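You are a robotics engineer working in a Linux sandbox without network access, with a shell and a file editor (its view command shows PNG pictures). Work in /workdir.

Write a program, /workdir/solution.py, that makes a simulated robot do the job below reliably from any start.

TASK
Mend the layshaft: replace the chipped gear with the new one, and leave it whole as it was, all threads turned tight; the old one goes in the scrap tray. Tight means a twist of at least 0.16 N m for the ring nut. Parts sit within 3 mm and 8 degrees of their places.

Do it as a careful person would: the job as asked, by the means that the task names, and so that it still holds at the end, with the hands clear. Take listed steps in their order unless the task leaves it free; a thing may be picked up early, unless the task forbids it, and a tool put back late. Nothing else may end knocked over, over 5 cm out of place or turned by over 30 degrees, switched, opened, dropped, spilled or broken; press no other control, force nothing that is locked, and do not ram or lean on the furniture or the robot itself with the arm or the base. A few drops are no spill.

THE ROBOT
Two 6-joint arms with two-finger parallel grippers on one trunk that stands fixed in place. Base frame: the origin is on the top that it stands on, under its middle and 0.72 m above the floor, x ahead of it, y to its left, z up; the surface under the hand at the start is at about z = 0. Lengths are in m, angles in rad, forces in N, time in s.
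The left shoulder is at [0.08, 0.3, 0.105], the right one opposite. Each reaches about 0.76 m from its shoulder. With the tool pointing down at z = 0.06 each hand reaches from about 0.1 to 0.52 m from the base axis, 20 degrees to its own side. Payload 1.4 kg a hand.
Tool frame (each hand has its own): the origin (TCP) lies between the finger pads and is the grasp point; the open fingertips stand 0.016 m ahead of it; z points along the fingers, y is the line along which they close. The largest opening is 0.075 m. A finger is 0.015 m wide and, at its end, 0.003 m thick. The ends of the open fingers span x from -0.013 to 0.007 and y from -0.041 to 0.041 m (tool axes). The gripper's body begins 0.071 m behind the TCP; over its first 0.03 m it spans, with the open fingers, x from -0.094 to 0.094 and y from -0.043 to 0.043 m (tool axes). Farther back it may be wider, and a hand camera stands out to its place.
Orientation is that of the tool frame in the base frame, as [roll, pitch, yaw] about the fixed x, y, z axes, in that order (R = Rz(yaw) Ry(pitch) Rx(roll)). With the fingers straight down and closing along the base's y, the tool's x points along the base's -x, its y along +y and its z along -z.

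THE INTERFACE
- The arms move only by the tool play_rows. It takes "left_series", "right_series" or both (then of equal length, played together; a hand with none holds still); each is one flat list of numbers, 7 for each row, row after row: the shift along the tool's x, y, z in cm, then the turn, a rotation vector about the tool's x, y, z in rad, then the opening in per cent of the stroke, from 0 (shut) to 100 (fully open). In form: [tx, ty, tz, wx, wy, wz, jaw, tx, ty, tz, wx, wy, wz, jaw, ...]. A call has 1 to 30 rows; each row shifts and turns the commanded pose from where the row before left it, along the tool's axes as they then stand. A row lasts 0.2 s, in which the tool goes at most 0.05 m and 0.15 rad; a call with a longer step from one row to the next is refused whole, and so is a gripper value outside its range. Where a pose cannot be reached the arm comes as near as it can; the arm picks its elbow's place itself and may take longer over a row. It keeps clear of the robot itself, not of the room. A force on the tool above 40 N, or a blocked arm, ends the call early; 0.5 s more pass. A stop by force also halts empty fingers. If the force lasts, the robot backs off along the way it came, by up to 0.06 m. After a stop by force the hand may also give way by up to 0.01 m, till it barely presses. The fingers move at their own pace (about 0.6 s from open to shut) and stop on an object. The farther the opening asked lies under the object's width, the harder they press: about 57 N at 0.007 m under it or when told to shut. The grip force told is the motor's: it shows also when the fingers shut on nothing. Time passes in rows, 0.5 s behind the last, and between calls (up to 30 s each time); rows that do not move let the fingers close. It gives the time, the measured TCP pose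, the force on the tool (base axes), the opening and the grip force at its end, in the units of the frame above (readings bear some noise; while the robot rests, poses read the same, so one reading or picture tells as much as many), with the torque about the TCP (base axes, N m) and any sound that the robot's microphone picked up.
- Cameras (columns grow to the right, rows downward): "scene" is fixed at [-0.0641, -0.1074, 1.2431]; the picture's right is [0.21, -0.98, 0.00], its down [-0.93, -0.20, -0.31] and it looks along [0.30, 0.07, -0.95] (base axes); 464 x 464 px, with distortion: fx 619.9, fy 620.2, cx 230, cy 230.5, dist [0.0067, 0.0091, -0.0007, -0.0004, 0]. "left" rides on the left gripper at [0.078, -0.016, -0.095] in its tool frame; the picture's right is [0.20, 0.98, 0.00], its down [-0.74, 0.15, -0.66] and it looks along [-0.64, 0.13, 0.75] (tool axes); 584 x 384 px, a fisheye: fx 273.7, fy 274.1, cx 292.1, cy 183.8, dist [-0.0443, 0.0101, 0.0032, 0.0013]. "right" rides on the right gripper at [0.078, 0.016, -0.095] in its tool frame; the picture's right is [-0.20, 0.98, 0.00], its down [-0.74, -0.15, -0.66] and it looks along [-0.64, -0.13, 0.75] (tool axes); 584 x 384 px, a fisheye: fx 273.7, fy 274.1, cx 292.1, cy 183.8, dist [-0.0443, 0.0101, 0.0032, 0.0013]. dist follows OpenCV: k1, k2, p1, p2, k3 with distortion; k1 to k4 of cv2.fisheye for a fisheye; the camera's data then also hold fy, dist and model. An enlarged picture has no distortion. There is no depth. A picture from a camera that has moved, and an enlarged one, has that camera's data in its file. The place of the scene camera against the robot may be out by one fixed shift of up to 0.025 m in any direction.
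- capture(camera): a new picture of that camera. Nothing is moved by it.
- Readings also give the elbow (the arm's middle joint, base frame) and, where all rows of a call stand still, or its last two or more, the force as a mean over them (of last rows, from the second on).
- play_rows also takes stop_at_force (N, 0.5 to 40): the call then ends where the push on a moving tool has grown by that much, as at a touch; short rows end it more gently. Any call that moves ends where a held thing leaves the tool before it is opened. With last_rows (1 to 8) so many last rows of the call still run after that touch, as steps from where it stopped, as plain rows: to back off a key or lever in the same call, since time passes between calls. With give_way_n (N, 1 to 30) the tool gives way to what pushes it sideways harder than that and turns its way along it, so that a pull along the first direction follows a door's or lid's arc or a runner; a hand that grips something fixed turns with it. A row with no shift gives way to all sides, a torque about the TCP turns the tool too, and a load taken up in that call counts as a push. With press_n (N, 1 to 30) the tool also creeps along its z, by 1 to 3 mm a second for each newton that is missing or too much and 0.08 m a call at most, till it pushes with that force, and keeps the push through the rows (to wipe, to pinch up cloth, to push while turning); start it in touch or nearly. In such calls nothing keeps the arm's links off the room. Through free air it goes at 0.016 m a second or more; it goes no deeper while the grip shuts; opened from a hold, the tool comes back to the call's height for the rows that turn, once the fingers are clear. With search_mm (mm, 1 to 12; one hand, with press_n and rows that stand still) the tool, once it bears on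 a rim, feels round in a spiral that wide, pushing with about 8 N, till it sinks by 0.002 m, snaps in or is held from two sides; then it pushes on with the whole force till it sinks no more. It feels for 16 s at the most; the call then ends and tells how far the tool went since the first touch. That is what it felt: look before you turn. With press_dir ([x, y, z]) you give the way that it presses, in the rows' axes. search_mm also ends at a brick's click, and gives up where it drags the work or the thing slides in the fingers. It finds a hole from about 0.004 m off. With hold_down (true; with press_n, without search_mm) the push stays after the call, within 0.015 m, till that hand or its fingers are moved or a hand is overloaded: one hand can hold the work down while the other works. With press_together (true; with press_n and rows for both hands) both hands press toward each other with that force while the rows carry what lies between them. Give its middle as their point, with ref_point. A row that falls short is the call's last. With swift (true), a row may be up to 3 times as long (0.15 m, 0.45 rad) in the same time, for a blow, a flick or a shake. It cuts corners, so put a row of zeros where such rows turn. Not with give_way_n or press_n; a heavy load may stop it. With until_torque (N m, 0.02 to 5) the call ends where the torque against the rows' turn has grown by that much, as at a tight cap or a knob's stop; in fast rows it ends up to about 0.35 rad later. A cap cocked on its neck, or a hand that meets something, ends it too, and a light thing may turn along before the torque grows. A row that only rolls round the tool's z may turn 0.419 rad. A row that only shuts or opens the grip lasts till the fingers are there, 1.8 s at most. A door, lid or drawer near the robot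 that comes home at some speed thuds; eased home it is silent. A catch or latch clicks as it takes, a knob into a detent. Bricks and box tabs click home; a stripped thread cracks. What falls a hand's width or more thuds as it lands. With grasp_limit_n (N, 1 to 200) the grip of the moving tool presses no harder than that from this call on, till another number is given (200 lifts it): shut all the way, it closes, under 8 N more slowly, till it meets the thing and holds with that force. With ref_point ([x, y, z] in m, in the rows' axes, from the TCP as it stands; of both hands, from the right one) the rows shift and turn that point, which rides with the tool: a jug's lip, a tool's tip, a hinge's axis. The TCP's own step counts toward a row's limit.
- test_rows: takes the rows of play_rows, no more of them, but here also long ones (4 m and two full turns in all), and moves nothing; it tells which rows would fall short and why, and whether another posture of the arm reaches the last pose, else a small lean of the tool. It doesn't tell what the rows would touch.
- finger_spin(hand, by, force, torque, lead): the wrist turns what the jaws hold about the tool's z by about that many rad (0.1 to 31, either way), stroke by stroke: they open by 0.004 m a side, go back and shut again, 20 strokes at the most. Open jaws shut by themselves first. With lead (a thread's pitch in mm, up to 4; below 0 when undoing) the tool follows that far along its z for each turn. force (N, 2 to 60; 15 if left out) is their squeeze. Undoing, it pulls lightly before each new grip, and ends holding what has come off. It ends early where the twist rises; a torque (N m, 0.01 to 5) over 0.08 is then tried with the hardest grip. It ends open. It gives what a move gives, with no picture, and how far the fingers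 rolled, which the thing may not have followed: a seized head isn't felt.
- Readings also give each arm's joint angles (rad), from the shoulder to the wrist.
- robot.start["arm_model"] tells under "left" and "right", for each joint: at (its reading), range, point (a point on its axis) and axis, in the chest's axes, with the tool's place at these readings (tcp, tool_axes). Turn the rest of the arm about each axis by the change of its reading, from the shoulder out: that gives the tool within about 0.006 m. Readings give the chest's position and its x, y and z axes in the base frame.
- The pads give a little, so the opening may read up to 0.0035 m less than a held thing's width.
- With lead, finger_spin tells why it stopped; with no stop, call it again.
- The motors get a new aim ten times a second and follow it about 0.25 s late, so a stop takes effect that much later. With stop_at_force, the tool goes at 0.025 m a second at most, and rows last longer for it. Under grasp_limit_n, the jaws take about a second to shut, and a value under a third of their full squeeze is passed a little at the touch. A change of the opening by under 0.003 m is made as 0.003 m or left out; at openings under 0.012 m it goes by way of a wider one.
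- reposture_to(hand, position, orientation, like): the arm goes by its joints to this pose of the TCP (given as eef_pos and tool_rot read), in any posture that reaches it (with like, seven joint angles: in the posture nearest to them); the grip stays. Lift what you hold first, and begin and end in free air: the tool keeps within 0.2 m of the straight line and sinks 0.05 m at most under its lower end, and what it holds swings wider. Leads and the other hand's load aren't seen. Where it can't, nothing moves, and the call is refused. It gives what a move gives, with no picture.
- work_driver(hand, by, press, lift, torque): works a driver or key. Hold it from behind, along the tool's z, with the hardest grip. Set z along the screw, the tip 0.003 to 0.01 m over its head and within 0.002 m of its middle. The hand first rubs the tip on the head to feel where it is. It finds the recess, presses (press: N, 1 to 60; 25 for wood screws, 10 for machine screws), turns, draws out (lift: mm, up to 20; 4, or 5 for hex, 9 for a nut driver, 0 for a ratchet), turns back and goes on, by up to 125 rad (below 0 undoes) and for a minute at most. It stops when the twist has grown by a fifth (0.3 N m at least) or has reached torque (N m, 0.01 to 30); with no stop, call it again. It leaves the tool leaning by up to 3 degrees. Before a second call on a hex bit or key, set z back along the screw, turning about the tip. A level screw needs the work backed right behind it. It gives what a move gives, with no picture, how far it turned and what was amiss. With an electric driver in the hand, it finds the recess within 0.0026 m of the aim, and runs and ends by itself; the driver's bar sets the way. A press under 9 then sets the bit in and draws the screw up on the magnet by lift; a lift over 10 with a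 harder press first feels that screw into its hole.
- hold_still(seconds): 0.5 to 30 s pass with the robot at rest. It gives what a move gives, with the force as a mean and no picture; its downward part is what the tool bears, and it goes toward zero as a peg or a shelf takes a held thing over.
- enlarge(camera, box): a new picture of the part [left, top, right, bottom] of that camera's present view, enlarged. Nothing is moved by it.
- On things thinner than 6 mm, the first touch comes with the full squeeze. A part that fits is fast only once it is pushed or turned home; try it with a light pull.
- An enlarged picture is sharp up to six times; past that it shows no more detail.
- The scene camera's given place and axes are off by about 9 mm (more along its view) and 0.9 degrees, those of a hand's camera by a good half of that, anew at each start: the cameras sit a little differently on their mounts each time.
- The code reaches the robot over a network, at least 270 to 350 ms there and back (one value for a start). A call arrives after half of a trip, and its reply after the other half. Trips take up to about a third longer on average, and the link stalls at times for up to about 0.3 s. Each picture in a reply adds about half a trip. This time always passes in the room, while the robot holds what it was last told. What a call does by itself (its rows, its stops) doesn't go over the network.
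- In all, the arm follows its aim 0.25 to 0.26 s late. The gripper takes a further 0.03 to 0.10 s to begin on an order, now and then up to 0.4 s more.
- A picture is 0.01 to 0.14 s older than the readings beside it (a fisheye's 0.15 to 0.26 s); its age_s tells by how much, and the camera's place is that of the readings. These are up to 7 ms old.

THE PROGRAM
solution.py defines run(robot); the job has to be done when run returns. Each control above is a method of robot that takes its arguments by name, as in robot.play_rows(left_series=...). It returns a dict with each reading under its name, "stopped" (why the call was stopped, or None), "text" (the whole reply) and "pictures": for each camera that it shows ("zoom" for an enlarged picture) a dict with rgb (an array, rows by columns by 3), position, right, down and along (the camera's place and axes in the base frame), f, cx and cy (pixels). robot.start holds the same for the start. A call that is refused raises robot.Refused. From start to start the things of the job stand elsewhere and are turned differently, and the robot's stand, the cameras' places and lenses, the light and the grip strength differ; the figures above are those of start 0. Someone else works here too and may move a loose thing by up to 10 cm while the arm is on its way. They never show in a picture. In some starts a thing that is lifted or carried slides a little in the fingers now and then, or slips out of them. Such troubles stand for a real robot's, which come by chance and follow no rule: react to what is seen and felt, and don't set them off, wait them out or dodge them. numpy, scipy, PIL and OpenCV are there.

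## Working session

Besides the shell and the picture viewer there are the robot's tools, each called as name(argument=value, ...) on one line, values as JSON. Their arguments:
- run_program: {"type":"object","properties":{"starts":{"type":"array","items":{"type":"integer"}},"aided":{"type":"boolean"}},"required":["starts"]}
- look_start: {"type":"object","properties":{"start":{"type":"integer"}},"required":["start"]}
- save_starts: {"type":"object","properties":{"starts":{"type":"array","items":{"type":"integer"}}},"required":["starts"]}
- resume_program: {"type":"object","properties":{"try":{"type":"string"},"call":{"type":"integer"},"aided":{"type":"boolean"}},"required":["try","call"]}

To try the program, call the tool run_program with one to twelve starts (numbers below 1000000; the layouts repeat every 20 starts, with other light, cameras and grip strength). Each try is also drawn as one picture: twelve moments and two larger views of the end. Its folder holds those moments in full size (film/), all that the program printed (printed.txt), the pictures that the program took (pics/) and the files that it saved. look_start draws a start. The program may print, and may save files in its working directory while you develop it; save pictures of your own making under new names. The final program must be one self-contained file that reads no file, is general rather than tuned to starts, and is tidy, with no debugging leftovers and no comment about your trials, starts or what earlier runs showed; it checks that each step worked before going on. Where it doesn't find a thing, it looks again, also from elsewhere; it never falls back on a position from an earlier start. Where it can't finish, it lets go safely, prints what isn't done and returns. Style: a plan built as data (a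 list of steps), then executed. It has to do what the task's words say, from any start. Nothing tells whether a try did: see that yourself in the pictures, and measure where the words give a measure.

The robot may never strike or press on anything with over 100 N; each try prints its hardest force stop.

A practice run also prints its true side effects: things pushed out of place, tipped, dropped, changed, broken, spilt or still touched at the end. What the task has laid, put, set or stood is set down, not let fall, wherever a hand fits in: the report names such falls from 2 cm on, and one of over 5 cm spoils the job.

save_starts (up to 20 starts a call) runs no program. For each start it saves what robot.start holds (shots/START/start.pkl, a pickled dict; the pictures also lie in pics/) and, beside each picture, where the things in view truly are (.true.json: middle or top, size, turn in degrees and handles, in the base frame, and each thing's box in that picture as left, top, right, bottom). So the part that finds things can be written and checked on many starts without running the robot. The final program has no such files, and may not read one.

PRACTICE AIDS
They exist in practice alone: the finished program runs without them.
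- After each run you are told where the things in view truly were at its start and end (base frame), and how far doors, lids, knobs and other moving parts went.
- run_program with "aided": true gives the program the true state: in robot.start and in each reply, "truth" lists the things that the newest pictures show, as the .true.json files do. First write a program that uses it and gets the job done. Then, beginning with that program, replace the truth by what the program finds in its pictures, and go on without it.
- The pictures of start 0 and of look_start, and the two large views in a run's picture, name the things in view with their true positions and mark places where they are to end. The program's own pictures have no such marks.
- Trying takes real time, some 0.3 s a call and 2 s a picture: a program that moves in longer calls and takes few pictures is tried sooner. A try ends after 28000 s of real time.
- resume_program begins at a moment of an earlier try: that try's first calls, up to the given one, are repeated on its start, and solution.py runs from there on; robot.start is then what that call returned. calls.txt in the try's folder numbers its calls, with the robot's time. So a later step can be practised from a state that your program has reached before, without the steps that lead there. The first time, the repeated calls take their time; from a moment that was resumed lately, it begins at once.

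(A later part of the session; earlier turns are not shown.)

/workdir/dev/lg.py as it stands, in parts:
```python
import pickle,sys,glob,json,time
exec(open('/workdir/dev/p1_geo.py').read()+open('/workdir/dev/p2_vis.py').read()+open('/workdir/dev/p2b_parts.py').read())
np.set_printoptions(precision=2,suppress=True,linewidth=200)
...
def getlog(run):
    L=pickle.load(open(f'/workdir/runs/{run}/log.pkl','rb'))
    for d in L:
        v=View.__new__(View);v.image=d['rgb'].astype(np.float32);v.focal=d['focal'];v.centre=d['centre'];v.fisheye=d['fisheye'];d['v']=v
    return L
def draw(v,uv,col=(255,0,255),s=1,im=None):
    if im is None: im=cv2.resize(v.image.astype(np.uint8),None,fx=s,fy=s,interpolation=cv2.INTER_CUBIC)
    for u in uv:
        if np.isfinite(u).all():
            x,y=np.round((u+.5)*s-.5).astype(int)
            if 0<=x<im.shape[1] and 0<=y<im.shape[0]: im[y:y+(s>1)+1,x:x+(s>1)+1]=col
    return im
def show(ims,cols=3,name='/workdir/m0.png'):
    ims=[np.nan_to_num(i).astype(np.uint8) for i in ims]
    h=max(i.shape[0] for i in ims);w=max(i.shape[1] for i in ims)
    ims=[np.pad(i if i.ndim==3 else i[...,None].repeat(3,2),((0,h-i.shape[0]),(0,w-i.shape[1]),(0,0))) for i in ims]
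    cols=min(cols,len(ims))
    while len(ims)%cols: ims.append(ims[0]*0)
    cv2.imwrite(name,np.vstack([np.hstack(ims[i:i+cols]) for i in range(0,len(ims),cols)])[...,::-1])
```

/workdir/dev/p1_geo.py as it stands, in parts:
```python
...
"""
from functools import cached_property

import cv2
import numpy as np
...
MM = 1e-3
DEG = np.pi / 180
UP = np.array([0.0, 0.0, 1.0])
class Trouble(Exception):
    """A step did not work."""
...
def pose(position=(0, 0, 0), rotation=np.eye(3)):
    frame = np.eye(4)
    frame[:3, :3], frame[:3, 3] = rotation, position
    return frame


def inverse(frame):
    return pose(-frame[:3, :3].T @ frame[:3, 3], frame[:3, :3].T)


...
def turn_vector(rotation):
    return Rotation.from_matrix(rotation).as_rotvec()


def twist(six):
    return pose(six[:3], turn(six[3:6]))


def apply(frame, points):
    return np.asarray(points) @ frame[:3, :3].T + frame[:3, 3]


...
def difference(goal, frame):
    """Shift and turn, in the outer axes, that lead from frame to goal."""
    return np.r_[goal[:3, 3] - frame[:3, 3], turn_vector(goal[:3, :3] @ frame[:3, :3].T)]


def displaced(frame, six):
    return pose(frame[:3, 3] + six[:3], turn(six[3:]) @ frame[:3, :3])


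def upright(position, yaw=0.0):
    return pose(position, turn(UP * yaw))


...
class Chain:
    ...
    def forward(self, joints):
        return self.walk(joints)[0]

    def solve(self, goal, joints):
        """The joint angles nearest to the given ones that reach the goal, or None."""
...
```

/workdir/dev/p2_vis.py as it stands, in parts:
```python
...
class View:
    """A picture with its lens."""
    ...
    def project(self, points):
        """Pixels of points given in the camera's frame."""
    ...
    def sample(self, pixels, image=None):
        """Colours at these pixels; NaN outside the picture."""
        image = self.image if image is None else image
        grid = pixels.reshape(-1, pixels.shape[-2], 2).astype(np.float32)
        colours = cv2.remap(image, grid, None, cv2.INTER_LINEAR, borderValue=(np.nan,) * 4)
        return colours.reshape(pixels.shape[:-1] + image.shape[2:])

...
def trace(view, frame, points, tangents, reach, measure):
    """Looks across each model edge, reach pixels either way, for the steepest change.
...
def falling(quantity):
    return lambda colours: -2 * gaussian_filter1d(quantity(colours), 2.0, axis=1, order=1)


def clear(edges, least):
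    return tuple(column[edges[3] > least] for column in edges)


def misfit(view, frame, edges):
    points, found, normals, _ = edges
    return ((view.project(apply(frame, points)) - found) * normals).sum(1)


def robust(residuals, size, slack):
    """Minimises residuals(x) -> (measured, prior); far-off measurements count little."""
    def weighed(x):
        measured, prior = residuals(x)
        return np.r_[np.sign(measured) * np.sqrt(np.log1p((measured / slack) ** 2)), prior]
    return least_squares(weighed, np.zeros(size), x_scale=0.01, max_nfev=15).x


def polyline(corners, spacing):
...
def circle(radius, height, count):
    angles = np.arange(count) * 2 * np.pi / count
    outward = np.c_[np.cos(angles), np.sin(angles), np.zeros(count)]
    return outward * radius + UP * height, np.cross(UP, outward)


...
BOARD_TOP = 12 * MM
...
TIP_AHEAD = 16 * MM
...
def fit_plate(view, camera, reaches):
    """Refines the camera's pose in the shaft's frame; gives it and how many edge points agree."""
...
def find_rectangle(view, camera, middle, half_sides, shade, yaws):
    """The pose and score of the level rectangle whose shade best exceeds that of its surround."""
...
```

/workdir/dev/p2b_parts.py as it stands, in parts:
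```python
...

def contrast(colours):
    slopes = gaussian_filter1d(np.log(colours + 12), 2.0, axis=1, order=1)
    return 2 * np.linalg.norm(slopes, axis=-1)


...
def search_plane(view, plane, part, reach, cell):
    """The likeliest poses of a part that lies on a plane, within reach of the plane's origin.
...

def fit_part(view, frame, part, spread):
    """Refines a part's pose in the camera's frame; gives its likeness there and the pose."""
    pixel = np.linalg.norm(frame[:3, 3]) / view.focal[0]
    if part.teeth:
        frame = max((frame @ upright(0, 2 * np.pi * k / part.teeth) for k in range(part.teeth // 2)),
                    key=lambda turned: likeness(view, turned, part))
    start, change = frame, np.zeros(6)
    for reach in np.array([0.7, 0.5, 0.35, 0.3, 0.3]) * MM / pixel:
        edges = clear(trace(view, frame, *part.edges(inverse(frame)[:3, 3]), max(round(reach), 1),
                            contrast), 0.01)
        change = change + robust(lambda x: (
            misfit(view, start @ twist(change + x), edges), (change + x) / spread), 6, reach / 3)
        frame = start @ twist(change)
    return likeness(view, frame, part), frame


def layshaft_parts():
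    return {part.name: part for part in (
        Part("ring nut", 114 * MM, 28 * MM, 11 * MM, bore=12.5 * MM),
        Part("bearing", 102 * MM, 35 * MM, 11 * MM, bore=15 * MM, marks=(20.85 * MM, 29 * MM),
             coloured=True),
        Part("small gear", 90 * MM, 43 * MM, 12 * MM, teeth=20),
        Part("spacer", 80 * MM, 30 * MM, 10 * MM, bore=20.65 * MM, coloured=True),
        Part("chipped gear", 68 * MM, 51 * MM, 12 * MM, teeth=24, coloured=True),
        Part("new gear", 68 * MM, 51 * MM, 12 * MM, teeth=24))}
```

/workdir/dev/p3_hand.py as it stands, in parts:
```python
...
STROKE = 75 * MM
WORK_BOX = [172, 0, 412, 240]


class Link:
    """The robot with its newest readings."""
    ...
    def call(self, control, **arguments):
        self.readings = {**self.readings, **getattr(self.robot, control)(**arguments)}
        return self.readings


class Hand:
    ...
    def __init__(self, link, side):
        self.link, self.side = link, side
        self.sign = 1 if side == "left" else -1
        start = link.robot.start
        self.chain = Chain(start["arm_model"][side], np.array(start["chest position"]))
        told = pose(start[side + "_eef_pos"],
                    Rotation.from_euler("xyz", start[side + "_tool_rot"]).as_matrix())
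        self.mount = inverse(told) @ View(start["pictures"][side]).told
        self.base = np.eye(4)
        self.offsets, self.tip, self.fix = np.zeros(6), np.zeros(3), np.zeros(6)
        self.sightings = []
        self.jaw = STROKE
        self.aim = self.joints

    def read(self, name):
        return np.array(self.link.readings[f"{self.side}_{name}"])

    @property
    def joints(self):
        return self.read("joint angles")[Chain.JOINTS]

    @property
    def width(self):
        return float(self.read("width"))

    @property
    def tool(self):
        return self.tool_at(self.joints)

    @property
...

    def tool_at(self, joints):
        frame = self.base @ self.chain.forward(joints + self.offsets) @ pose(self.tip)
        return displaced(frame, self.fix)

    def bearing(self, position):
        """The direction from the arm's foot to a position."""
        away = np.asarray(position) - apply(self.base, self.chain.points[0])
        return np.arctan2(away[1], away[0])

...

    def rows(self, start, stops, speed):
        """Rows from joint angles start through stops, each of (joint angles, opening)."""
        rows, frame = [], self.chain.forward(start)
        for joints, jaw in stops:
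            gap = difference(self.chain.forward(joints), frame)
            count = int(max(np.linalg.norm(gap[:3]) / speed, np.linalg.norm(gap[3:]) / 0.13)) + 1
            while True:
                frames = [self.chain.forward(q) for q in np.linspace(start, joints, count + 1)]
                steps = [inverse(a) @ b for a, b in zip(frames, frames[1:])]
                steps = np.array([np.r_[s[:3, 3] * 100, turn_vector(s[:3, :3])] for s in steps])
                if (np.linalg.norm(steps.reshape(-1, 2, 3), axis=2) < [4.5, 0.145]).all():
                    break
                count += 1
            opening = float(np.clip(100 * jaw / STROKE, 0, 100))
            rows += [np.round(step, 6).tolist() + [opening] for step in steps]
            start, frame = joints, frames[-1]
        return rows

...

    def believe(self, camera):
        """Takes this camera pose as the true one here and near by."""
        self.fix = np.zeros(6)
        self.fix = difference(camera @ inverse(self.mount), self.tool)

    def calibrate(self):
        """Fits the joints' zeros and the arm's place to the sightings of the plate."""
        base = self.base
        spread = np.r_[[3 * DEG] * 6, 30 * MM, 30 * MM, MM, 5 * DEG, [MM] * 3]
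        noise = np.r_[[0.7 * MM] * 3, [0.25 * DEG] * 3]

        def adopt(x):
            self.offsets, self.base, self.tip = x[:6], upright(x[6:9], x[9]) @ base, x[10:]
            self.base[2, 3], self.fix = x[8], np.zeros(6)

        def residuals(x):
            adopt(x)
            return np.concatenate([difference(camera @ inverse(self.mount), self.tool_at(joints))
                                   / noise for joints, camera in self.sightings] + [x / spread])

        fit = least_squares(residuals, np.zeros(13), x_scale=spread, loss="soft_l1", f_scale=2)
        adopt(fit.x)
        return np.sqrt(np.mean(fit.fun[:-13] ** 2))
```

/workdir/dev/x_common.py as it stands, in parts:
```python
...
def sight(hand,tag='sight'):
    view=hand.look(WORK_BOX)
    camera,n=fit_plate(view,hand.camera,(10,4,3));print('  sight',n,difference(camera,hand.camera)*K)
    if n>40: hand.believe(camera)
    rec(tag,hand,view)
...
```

View /workdir/m0.png

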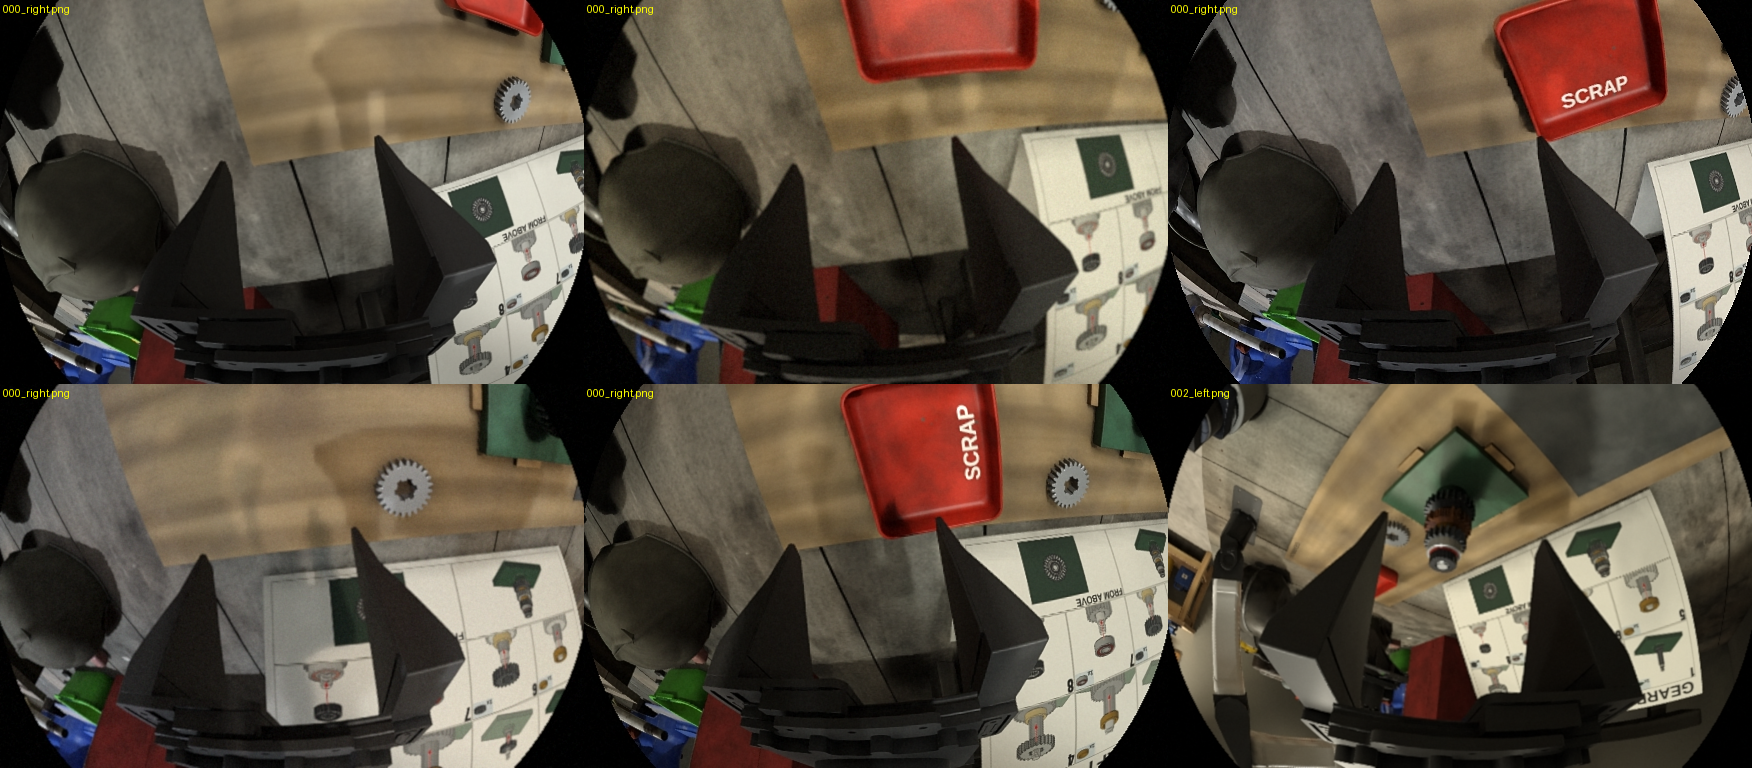

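```bash
cd /workdir && python3 - <<'EOF'
s=open('/workdir/dev/p2b_parts.py').read()
a=s.index('def layshaft_parts');
new='''def find_part(view, part, guesses, reach):
    """The part's likeness and pose near the best of these guesses, in the camera's frame."""
    found = [search_plane(view, guess, part, reach, 0.3 * MM)[0] for guess in guesses]
    found.sort(key=lambda candidate: -candidate[0])
    score, frame = max((fit_part(view, frame, part) for _, frame in found[:2]),
                       key=lambda fitted: fitted[0])
    face = circle(0.37 * part.diameter, part.height, 40)[0]
    red, _, blue = np.nan_to_num(view.sample(view.project(apply(frame, face))[None])[0]).T + 4
    tint = np.median((red - blue) / (red + blue))
    return (score if (tint > 0.25 if part.coloured else tint < 0.4) else 0.0), frame


'''
s=s[:a]+new+s[a:]
s=s.replace('def fit_part(view, frame, part, spread):','def fit_part(view, frame, part):')
s=s.replace('''    start, change = frame, np.zeros(6)
''','''    start, change, spread = frame, np.zeros(6), np.r_[[3 * MM] * 3, [3 * DEG] * 3]
''')
s=s.replace('''                            contrast), 0.01)
''','''                            contrast), 0.01)
        if len(edges[0]) < 30:
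            return 0.0, frame
''')
s+='''

# ---------------------------------------------------------------- the scrap tray

TRAY_HALF = np.array([65, 55]) * MM
TRAY_RIM = 40 * MM
TRAY_FLOOR = 16 * MM


def redness(colours):
    return (colours[..., 0] - colours[..., 1]) / (colours[..., 0] + colours[..., 1] + 12)


def tray_outline(eye):
    """The straight stretches of the tray's outline as seen from an eye in its own frame."""
    corners = np.array([[1, -1], [1, 1], [-1, 1], [-1, -1], [1, -1]]) * TRAY_HALF
    points, tangents = polyline(np.c_[corners, np.full(5, TRAY_RIM)], 3 * MM)
    points[((points - eye) * np.cross(tangents, UP)).sum(1) < 0, 2] = BOARD_TOP
    keep = (TRAY_HALF - np.abs(points[:, :2])).max(1) > 12 * MM
    return points[keep], tangents[keep]


def find_tray(view, camera, near):
    """The tray's pose in the shaft's frame, or None."""
    tray, score = find_rectangle(view, camera, [*near[:2], (BOARD_TOP + TRAY_RIM) / 2], TRAY_HALF,
                                 lambda colours: np.clip(redness(colours) - 0.3, 0, 0.15),
                                 np.arange(0, 180, 6) * DEG)
    if score < 0.04:
        return None
    for reach in (16, 10, 5, 3):
        frame = inverse(camera) @ tray
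        edges = clear(trace(view, frame, *tray_outline(inverse(frame)[:3, 3]), reach,
                            falling(redness)), 0.04)
        if len(edges[0]) < 30:
            return None
        x = robust(lambda x: (misfit(view, frame @ upright([x[0], x[1], 0], x[2]), edges),
                              x / [20 * MM, 20 * MM, 10 * DEG]), 3, reach / 3)
        tray = tray @ upright([x[0], x[1], 0], x[2])
    agreeing = edges[0][np.abs(misfit(view, inverse(camera) @ tray, edges)) < 3]
    on_sides = (np.abs(agreeing[:, :2]) > TRAY_HALF - MM).sum(0)
    return tray if on_sides.min() >= 10 and len(agreeing) >= 40 else None
'''
open('/workdir/dev/p2b_parts.py','w').write(s)

s=open('/workdir/dev/p3_hand.py').read()
s=s.replace('''WORK_BOX = [172, 0, 412, 240]
''','''WORK_BOX = [172, 0, 412, 240]
CLEAR_HEIGHT = 138 * MM
JOINT_MARGIN = 0.03
''')
s=s.replace('''        self.mount = inverse(told) @ View(start["pictures"][side]).told
''','''        self.lens = View(start["pictures"][side])
        self.mount = inverse(told) @ self.lens.told
''')
s=s.replace('''        self.aim = self.joints

    def read''','''        self.aim = self.home = self.joints
        self.load, self.held = None, None

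    def read''')
s=s.replace('''    def tool_at(self''','''    @property
    def foot(self):
        return apply(self.base, self.chain.points[0]) * [1, 1, 0]

    def tool_at(self''')
s=s.replace("np.asarray(position) - apply(self.base, self.chain.points[0])","np.asarray(position) - self.foot")
a=s.index('    def rows(self');b=s.index('    def believe')
s=s[:a]+'''    def reaches(self, *goals):
        return all(self.solve(goal, JOINT_MARGIN) is not None for goal in goals)

    def rows(self, path):
        """Rows that lead through these joint angles, with the present opening."""
        rows, opening = [], float(np.clip(100 * self.jaw / STROKE, 0, 100))
        for start, end in zip(path, path[1:]):
            for pieces in count(1):
                frames = [self.chain.forward(q) for q in np.linspace(start, end, pieces + 1)]
                steps = [inverse(a) @ b for a, b in zip(frames, frames[1:])]
                steps = np.array([np.r_[s[:3, 3] * 100, turn_vector(s[:3, :3])] for s in steps])
                if (np.linalg.norm(steps.reshape(-1, 2, 3), axis=2) < [4.5, 0.145]).all():
                    break
            rows += [np.round(step, 6).tolist() + [opening] for step in steps]
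        return rows

    def play(self, path, **options):
        """Follows a path of joint angles; gives the reason if the robot stopped short."""
        rows, stopped = self.rows(path), None
        for first in range(0, len(rows), 30):
            series = {self.side + "_series": sum(rows[first:first + 30], [])}
            stopped = self.link.call("play_rows", **series, **options)["stopped"]
            if stopped:
                break
        self.aim = path[-1]
        if stopped:
            passed = np.vstack([np.linspace(a, b, 6) for a, b in zip(path, path[1:])])
            tool = self.tool
            self.aim = min(passed, key=lambda joints: np.linalg.norm(
                difference(self.tool_at(joints), tool) * [1, 1, 1, 0.1, 0.1, 0.1]))
        if self.load and not self.grips(self.load):
            part, self.load = self.load, None
            raise Trouble(f"the {part.name} slipped out of the fingers")
        return stopped

    def move(self, *goals, pace=30 * MM, bound=False, **options):
        """Goes straight from goal to goal, by pace in each row.

        A free hand starts from where it is, which takes out its lag. One that is bound to
        the work starts from where it was last sent, so that its push does not add up.
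        """
        path = [self.aim if bound else self.joints]
        frame = self.tool_at(path[0])
        for goal in goals:
            gap = difference(goal, frame)
            pieces = int(max(np.linalg.norm(gap[:3]) / pace, np.linalg.norm(gap[3:]) / 0.13)) + 1
            stops = [self.solve(displaced(frame, gap * (k + 1) / pieces)) for k in range(pieces)]
            if stops[-1] is None:
                raise Trouble(f"the {self.side} hand does not reach a pose")
            path += [joints for joints in stops if joints is not None]
            frame = goal
        return self.play(path, **options)

    def aloft(self, tool):
        """The pose over this one in which the fingers pass the shaft, leaning as it needs."""
        tips = tool @ pose(UP * TIP_AHEAD)
        tips[2, 3] = max(tips[2, 3], CLEAR_HEIGHT)
        for extra in np.arange(0, 46, 2) * DEG:
            raised = tips @ twist([0, 0, 0, 0, -extra, 0]) @ pose(-UP * TIP_AHEAD)
            if self.reaches(raised):
                return raised
        raise Trouble(f"the {self.side} hand cannot be raised there")

    def travel(self, goal):
        """Goes up, across and down to the goal."""
        over = [self.aloft(self.tool), self.aloft(goal)]
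        if np.linalg.norm((goal - self.tool)[:2, 3]) < 20 * MM:
            over = []
        if self.move(*over, goal):
            raise Trouble(f"the {self.side} hand was stopped on its way")

    def settle(self, goal):
        for _ in range(3):
            if np.linalg.norm(difference(goal, self.tool)[:3]) > 0.7 * MM:
                self.move(goal)

    def set_jaw(self, width, **options):
        self.jaw = min(width, STROKE)
        self.play([self.aim, self.aim], **options)

    def grips(self, part):
        return abs(self.width - part.diameter + MM) < 4 * MM

    def look(self, box=None):
        if box is None:
            return View(self.link.call("capture", camera=self.side)["pictures"][self.side])
        return View(self.link.call("enlarge", camera=self.side, box=box)["pictures"]["zoom"])

    def look_at(self, point, radius):
        """An enlarged picture of what lies within this radius of a point."""
        point = apply(inverse(self.camera), point)
        half = int(np.clip(self.lens.focal[0] * radius / np.linalg.norm(point), 40, 150))
        last = np.array(self.lens.image.shape[1::-1]) - 2 * half
        corner = np.clip(self.lens.project(point) - half, 0, last).astype(int)
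        return self.look([*corner.tolist(), *(corner + 2 * half).tolist()])

'''+s[b:]
s=s.replace('''    def calibrate(self):''','''    def sight(self):
        """Corrects the hand's pose by a picture of the plate."""
        view = self.look(WORK_BOX)
        for reaches in ((10, 4, 3), (30, 15, 6, 3)):
            camera, agreeing = fit_plate(view, self.camera, reaches)
            if agreeing >= 50:
                self.believe(camera)
                return view
        raise Trouble(f"the {self.side} hand does not see the plate")

    def calibrate(self):''')
open('/workdir/dev/p3_hand.py','w').write(s)
s=open('/workdir/dev/p1_geo.py').read()
s=s.replace('from functools import cached_property\n','from functools import cached_property\nfrom itertools import count, product\n')
open('/workdir/dev/p1_geo.py','w').write(s)
EOF
grep -n "count" dev/p1_geo.py dev/p2_vis.py dev/p2b_parts.py | head -20
cat > /tmp/v.py <<'EOF'
exec(open('/workdir/dev/lg.py').read())
L=getlog('011_start3');P=layshaft_parts()
NM=dict(nut='ring nut',bearing='bearing',small='small gear',spacer='spacer',chipped='chipped gear')
spots=dict(nut=[-.06,.16],bearing=[0.02,.16],small=[-.06,.25],spacer=[0.02,.25],chipped=[0.08,.2])
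for i,d in enumerate(L):
    w=d['tag'].split()
    if len(w)<2 or w[1]=='wide': continue
    if w[0]=='before': w=w[::-1]
    p=P[NM[w[0]]];cam=d['cam'];tool=cam@inverse(d['mount']);tip=apply(tool,[0,0,.016])
    if w[1] in('before','gripped'): c=[0,0,p.seat]
    elif w[1]=='held': c=tip-UP*.002
    else: c=spots[w[0]]+[.014]
    t=time.time()
    s,f=find_part(d['v'],p,[inverse(cam)@pose(np.add(c,UP*k*MM)) for k in (-4,-2,0,2,4)],.008)
    W=cam@f
    print('%-16s %.2f'%(d['tag'],s),(W[:3,3]-c)*1e3,'tilt',W[:2,2]/DEG,'in tool',(inverse(tool)@W)[:3,3]*1e3 if w[1] in('gripped','held','down') else '','%.2f'%(time.time()-t))
EOF
python3 /tmp/v.py
```

```text
dev/p1_geo.py:7:from itertools import count, product
dev/p2_vis.py:66:    measure turns the colours along those lines into the steepness that counts. Gives the
dev/p2_vis.py:95:    """Minimises residuals(x) -> (measured, prior); far-off measurements count little."""
dev/p2_vis.py:105:        count = max(1, round(np.linalg.norm(end - start) / spacing))
dev/p2_vis.py:106:        points.append(start + np.outer((np.arange(count) + 0.5) / count, end - start))
dev/p2_vis.py:107:        tangents.append(np.tile(unit(end - start), (count, 1)))
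dev/p2_vis.py:111:def circle(radius, height, count):
dev/p2_vis.py:112:    angles = np.arange(count) * 2 * np.pi / count
dev/p2_vis.py:113:    outward = np.c_[np.cos(angles), np.sin(angles), np.zeros(count)]
dev/p2b_parts.py:10:def repeated(flank, count):
dev/p2b_parts.py:11:    """The closed outline of count like teeth, from the corners of one flank."""
dev/p2b_parts.py:13:    return np.vstack([corners @ turn(UP * 2 * np.pi * k / count).T for k in range(count)]
nut held         0.52 [-1.12  0.02  3.  ] tilt [-0.12 -0.25] in tool [ 1.05  0.32 14.96] 0.35
nut down         0.48 [-2.34  0.68  2.95] tilt [0.22 0.16] in tool [ 2.05  0.13 13.76] 0.24
nut lies         0.54 [-2.21  0.79  0.21] tilt [ 0.54 -0.75] in tool  0.23
before bearing   0.76 [-0.03  0.06  2.09] tilt [0.02 0.09] in tool  0.30
bearing gripped  0.71 [-0.01 -0.17  1.67] tilt [-0.04 -0.22] in tool [-0.42 -0.02 16.82] 0.27
bearing held     0.86 [ 0.15 -0.24  1.41] tilt [-0.39  0.16] in tool [-0.25 -0.07 16.6 ] 0.27
bearing down     0.81 [-0.87  1.05  0.84] tilt [ 0.27 -0.87] in tool [ 0.36 -0.21 15.7 ] 0.30
bearing lies     0.93 [-0.3   1.41  0.64] tilt [ 0.3  -0.24] in tool  0.26
before small     0.76 [0.89 0.16 0.92] tilt [-0.08 -0.16] in tool  1.11
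small gripped    0.64 [1.06 0.08 1.69] tilt [-0.2  -0.17] in tool [ 0.72  0.08 18.09] 1.10
small held       0.81 [-0.42  0.54 -0.08] tilt [-0.41  0.03] in tool [ 0.77  0.07 18.05] 1.06
small down       0.78 [-1.8   1.14 -2.24] tilt [ 0.16 -0.21] in tool [ 0.74  0.1  17.9 ] 1.04
small lies       0.90 [-2.27  0.73 -2.38] tilt [ 0.51 -0.49] in tool  1.04
before spacer    0.60 [0.08 0.01 1.35] tilt [-0.38  0.13] in tool  0.24
spacer gripped   0.48 [-0.92 -0.47  1.48] tilt [ 0.92 -0.72] in tool [-1.21 -0.1  16.98] 0.23
spacer held      0.81 [ 1.31 -1.21  0.79] tilt [-0.76  0.31] in tool [-1.74  0.07 17.27] 0.24
spacer down      0.89 [ 1.99  1.   -0.76] tilt [-0.18 -0.38] in tool [-1.41 -0.   16.82] 0.20
spacer lies      0.93 [ 3.51 -0.28 -0.78] tilt [ 0.36 -0.46] in tool  0.20
before chipped   0.64 [0.62 0.28 1.14] tilt [-0.07 -0.09] in tool  1.13
chipped gripped  0.60 [ 0.86 -0.13  0.88] tilt [-0.05 -0.09] in tool [-0.1   0.04 16.75] 1.14
chipped held     0.75 [ 0.16 -0.06  1.23] tilt [-0.48 -0.06] in tool [-0.12  0.07 16.77] 1.15
chipped down     0.68 [-0.15  1.4   0.17] tilt [ 0.21 -0.43] in tool [-0.06  0.11 16.62] 1.22
chipped lies     0.82 [ 0.15  1.54 -0.83] tilt [ 0.1  -0.14] in tool  1.16
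```

```bash
cd /workdir && sed -i 's/from itertools import count, product/from itertools import product/' dev/p1_geo.py && sed -i 's/for pieces in count(1):/for pieces in range(1, 100):/' dev/p3_hand.py && cat > /tmp/v.py <<'EOF'
exec(open('/workdir/dev/lg.py').read())
L=getlog('011_start3');P=layshaft_parts()
for i,name in ((11,'bearing'),(9,'bearing'),(27,'spacer'),(0,'ring nut'),(2,'ring nut')):
    d=L[i];p=P[name];cam=d['cam'];tool=cam@inverse(d['mount']);c=apply(tool,[0,0,.016])
    for k in (-4,-2,0,2,4):
        s0,f=search_plane(d['v'],inverse(cam)@pose(c+UP*k*MM),p,.008,.3*MM)[0]
        out=[]
        for it in range(3):
            s,f=fit_part(d['v'],f,p);out+=['%.3f'%s,(d['mount']@f)[:3,3]*1e3]
        print(name,k,'%.2f'%s0,*out)
EOF
python3 /tmp/v.py
```

```text
bearing -4 0.71 0.817 [ 0.35 -0.2  15.71] 0.768 [ 0.51 -0.25 15.48] 0.756 [ 0.54 -0.25 15.44]
bearing -2 0.87 0.813 [ 0.36 -0.2  15.69] 0.766 [ 0.52 -0.25 15.48] 0.757 [ 0.55 -0.26 15.44]
bearing 0 0.86 0.756 [ 0.56 -0.25 15.43] 0.759 [ 0.53 -0.25 15.45] 0.759 [ 0.54 -0.25 15.45]
bearing 2 0.67 0.757 [ 0.55 -0.25 15.43] 0.762 [ 0.53 -0.25 15.47] 0.760 [ 0.55 -0.26 15.44]
bearing 4 0.54 0.544 [ 0.55 -0.27 15.84] 0.728 [ 0.65 -0.28 15.29] 0.762 [ 0.53 -0.25 15.46]
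bearing -4 0.54 0.556 [-1.01  0.15 17.32] 0.859 [-0.24 -0.07 16.59] 0.853 [-0.21 -0.08 16.55]
bearing -2 0.74 0.857 [-0.25 -0.07 16.6 ] 0.854 [-0.22 -0.07 16.56] 0.856 [-0.23 -0.08 16.58]
bearing 0 0.71 0.857 [-0.23 -0.07 16.57] 0.855 [-0.22 -0.08 16.56] 0.857 [-0.22 -0.08 16.57]
bearing 2 0.55 0.851 [-0.17 -0.09 16.5 ] 0.854 [-0.21 -0.08 16.55] 0.856 [-0.23 -0.07 16.58]
bearing 4 0.41 0.332 [ 1.97 -1.4  11.97] 0.491 [ 0.52 -1.18 14.03] 0.851 [-0.2  -0.08 16.54]
spacer -4 0.59 0.813 [-1.75  0.07 17.28] 0.813 [-1.74  0.07 17.28] 0.813 [-1.74  0.07 17.28]
spacer -2 0.73 0.813 [-1.74  0.07 17.28] 0.813 [-1.74  0.07 17.27] 0.813 [-1.74  0.07 17.28]
spacer 0 0.74 0.813 [-1.74  0.07 17.27] 0.813 [-1.74  0.07 17.27] 0.813 [-1.74  0.07 17.27]
spacer 2 0.59 0.813 [-1.73  0.07 17.26] 0.813 [-1.74  0.07 17.27] 0.813 [-1.74  0.07 17.27]
spacer 4 0.44 0.768 [-0.93 -0.38 16.23] 0.817 [-1.72  0.06 17.25] 0.817 [-1.73  0.06 17.26]
ring nut -4 0.39 0.345 [-0.66 -0.37 17.62] 0.354 [ 0.36 -0.26 16.06] 0.516 [ 1.08  0.28 14.91]
ring nut -2 0.46 0.516 [ 0.97  0.32 15.03] 0.517 [ 1.04  0.32 14.97] 0.516 [ 1.04  0.32 14.97]
ring nut 0 0.58 0.515 [ 1.03  0.32 14.99] 0.515 [ 1.03  0.32 14.98] 0.515 [ 1.02  0.33 14.99]
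ring nut 2 0.58 0.515 [ 1.05  0.32 14.96] 0.515 [ 1.03  0.32 14.98] 0.515 [ 1.02  0.33 14.99]
ring nut 4 0.44 0.515 [ 1.06  0.31 14.95] 0.515 [ 1.03  0.33 14.99] 0.515 [ 1.04  0.32 14.98]
ring nut -4 0.34 0.255 [ 1.76  0.41 15.71] 0.492 [ 2.29  0.05 13.47] 0.480 [ 2.03  0.13 13.79]
ring nut -2 0.38 0.456 [ 1.83  0.17 14.01] 0.485 [ 2.1   0.12 13.71] 0.482 [ 2.06  0.13 13.74]
ring nut 0 0.51 0.482 [ 2.04  0.13 13.77] 0.483 [ 2.07  0.13 13.74] 0.485 [ 2.09  0.12 13.72]
ring nut 2 0.57 0.483 [ 2.06  0.12 13.75] 0.483 [ 2.06  0.12 13.74] 0.482 [ 2.07  0.12 13.74]
ring nut 4 0.56 0.498 [ 2.62 -0.1  13.06] 0.484 [ 2.05  0.13 13.76] 0.482 [ 2.05  0.12 13.76]
```

```bash
cd /workdir && python3 - <<'EOF'
s=open('/workdir/dev/p2b_parts.py').read()
s=s.replace('''def contrast(colours):
    slopes = gaussian_filter1d(np.log(colours + 12), 2.0, axis=1, order=1)
    return 2 * np.linalg.norm(slopes, axis=-1)
''','''def contrast(lines):
    slopes = gaussian_filter1d(lines, 2.0, axis=1, order=1) / (lines.mean(1, keepdims=True) + 12)
    return 2 * np.linalg.norm(slopes, axis=-1)
''')
open('/workdir/dev/p2b_parts.py','w').write(s)
EOF
python3 /tmp/v.py | awk 'NR%5==3'; cat > /tmp/v2.py <<'EOF'
exec(open('/workdir/dev/lg.py').read())
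L=getlog('011_start3');P=layshaft_parts();ims=[]
for i,name in ((11,'bearing'),(2,'ring nut')):
    d=L[i];p=P[name];cam=d['cam'];tool=cam@inverse(d['mount']);c=apply(tool,[0,0,.016])
    s0,f=search_plane(d['v'],inverse(cam)@pose(c),p,.008,.3*MM)[0]
    s,f=fit_part(d['v'],f,p)
    if i==2: d['v'].image=(d['v'].image*2.5).clip(0,255)
    ims.append(draw(d['v'],d['v'].project(apply(f,p.edges(inverse(f)[:3,3])[0])),(0,255,255),2)[140:1000,160:1020])
show(ims)
EOF
python3 /tmp/v2.py
```

```text
bearing 0 0.86 0.836 [ 0.26 -0.18 15.83] 0.841 [ 0.25 -0.18 15.84] 0.846 [ 0.22 -0.17 15.88]
bearing 0 0.71 0.844 [-0.15 -0.09 16.45] 0.836 [-0.09 -0.1  16.36] 0.841 [-0.13 -0.1  16.42]
spacer 0 0.74 0.814 [-1.66  0.04 17.17] 0.814 [-1.66  0.04 17.17] 0.814 [-1.66  0.04 17.17]
ring nut 0 0.58 0.513 [ 1.28  0.22 14.64] 0.514 [ 1.26  0.22 14.66] 0.513 [ 1.26  0.22 14.66]
ring nut 0 0.51 0.481 [ 1.99  0.13 13.82] 0.481 [ 2.03  0.12 13.77] 0.481 [ 2.03  0.12 13.77]
```

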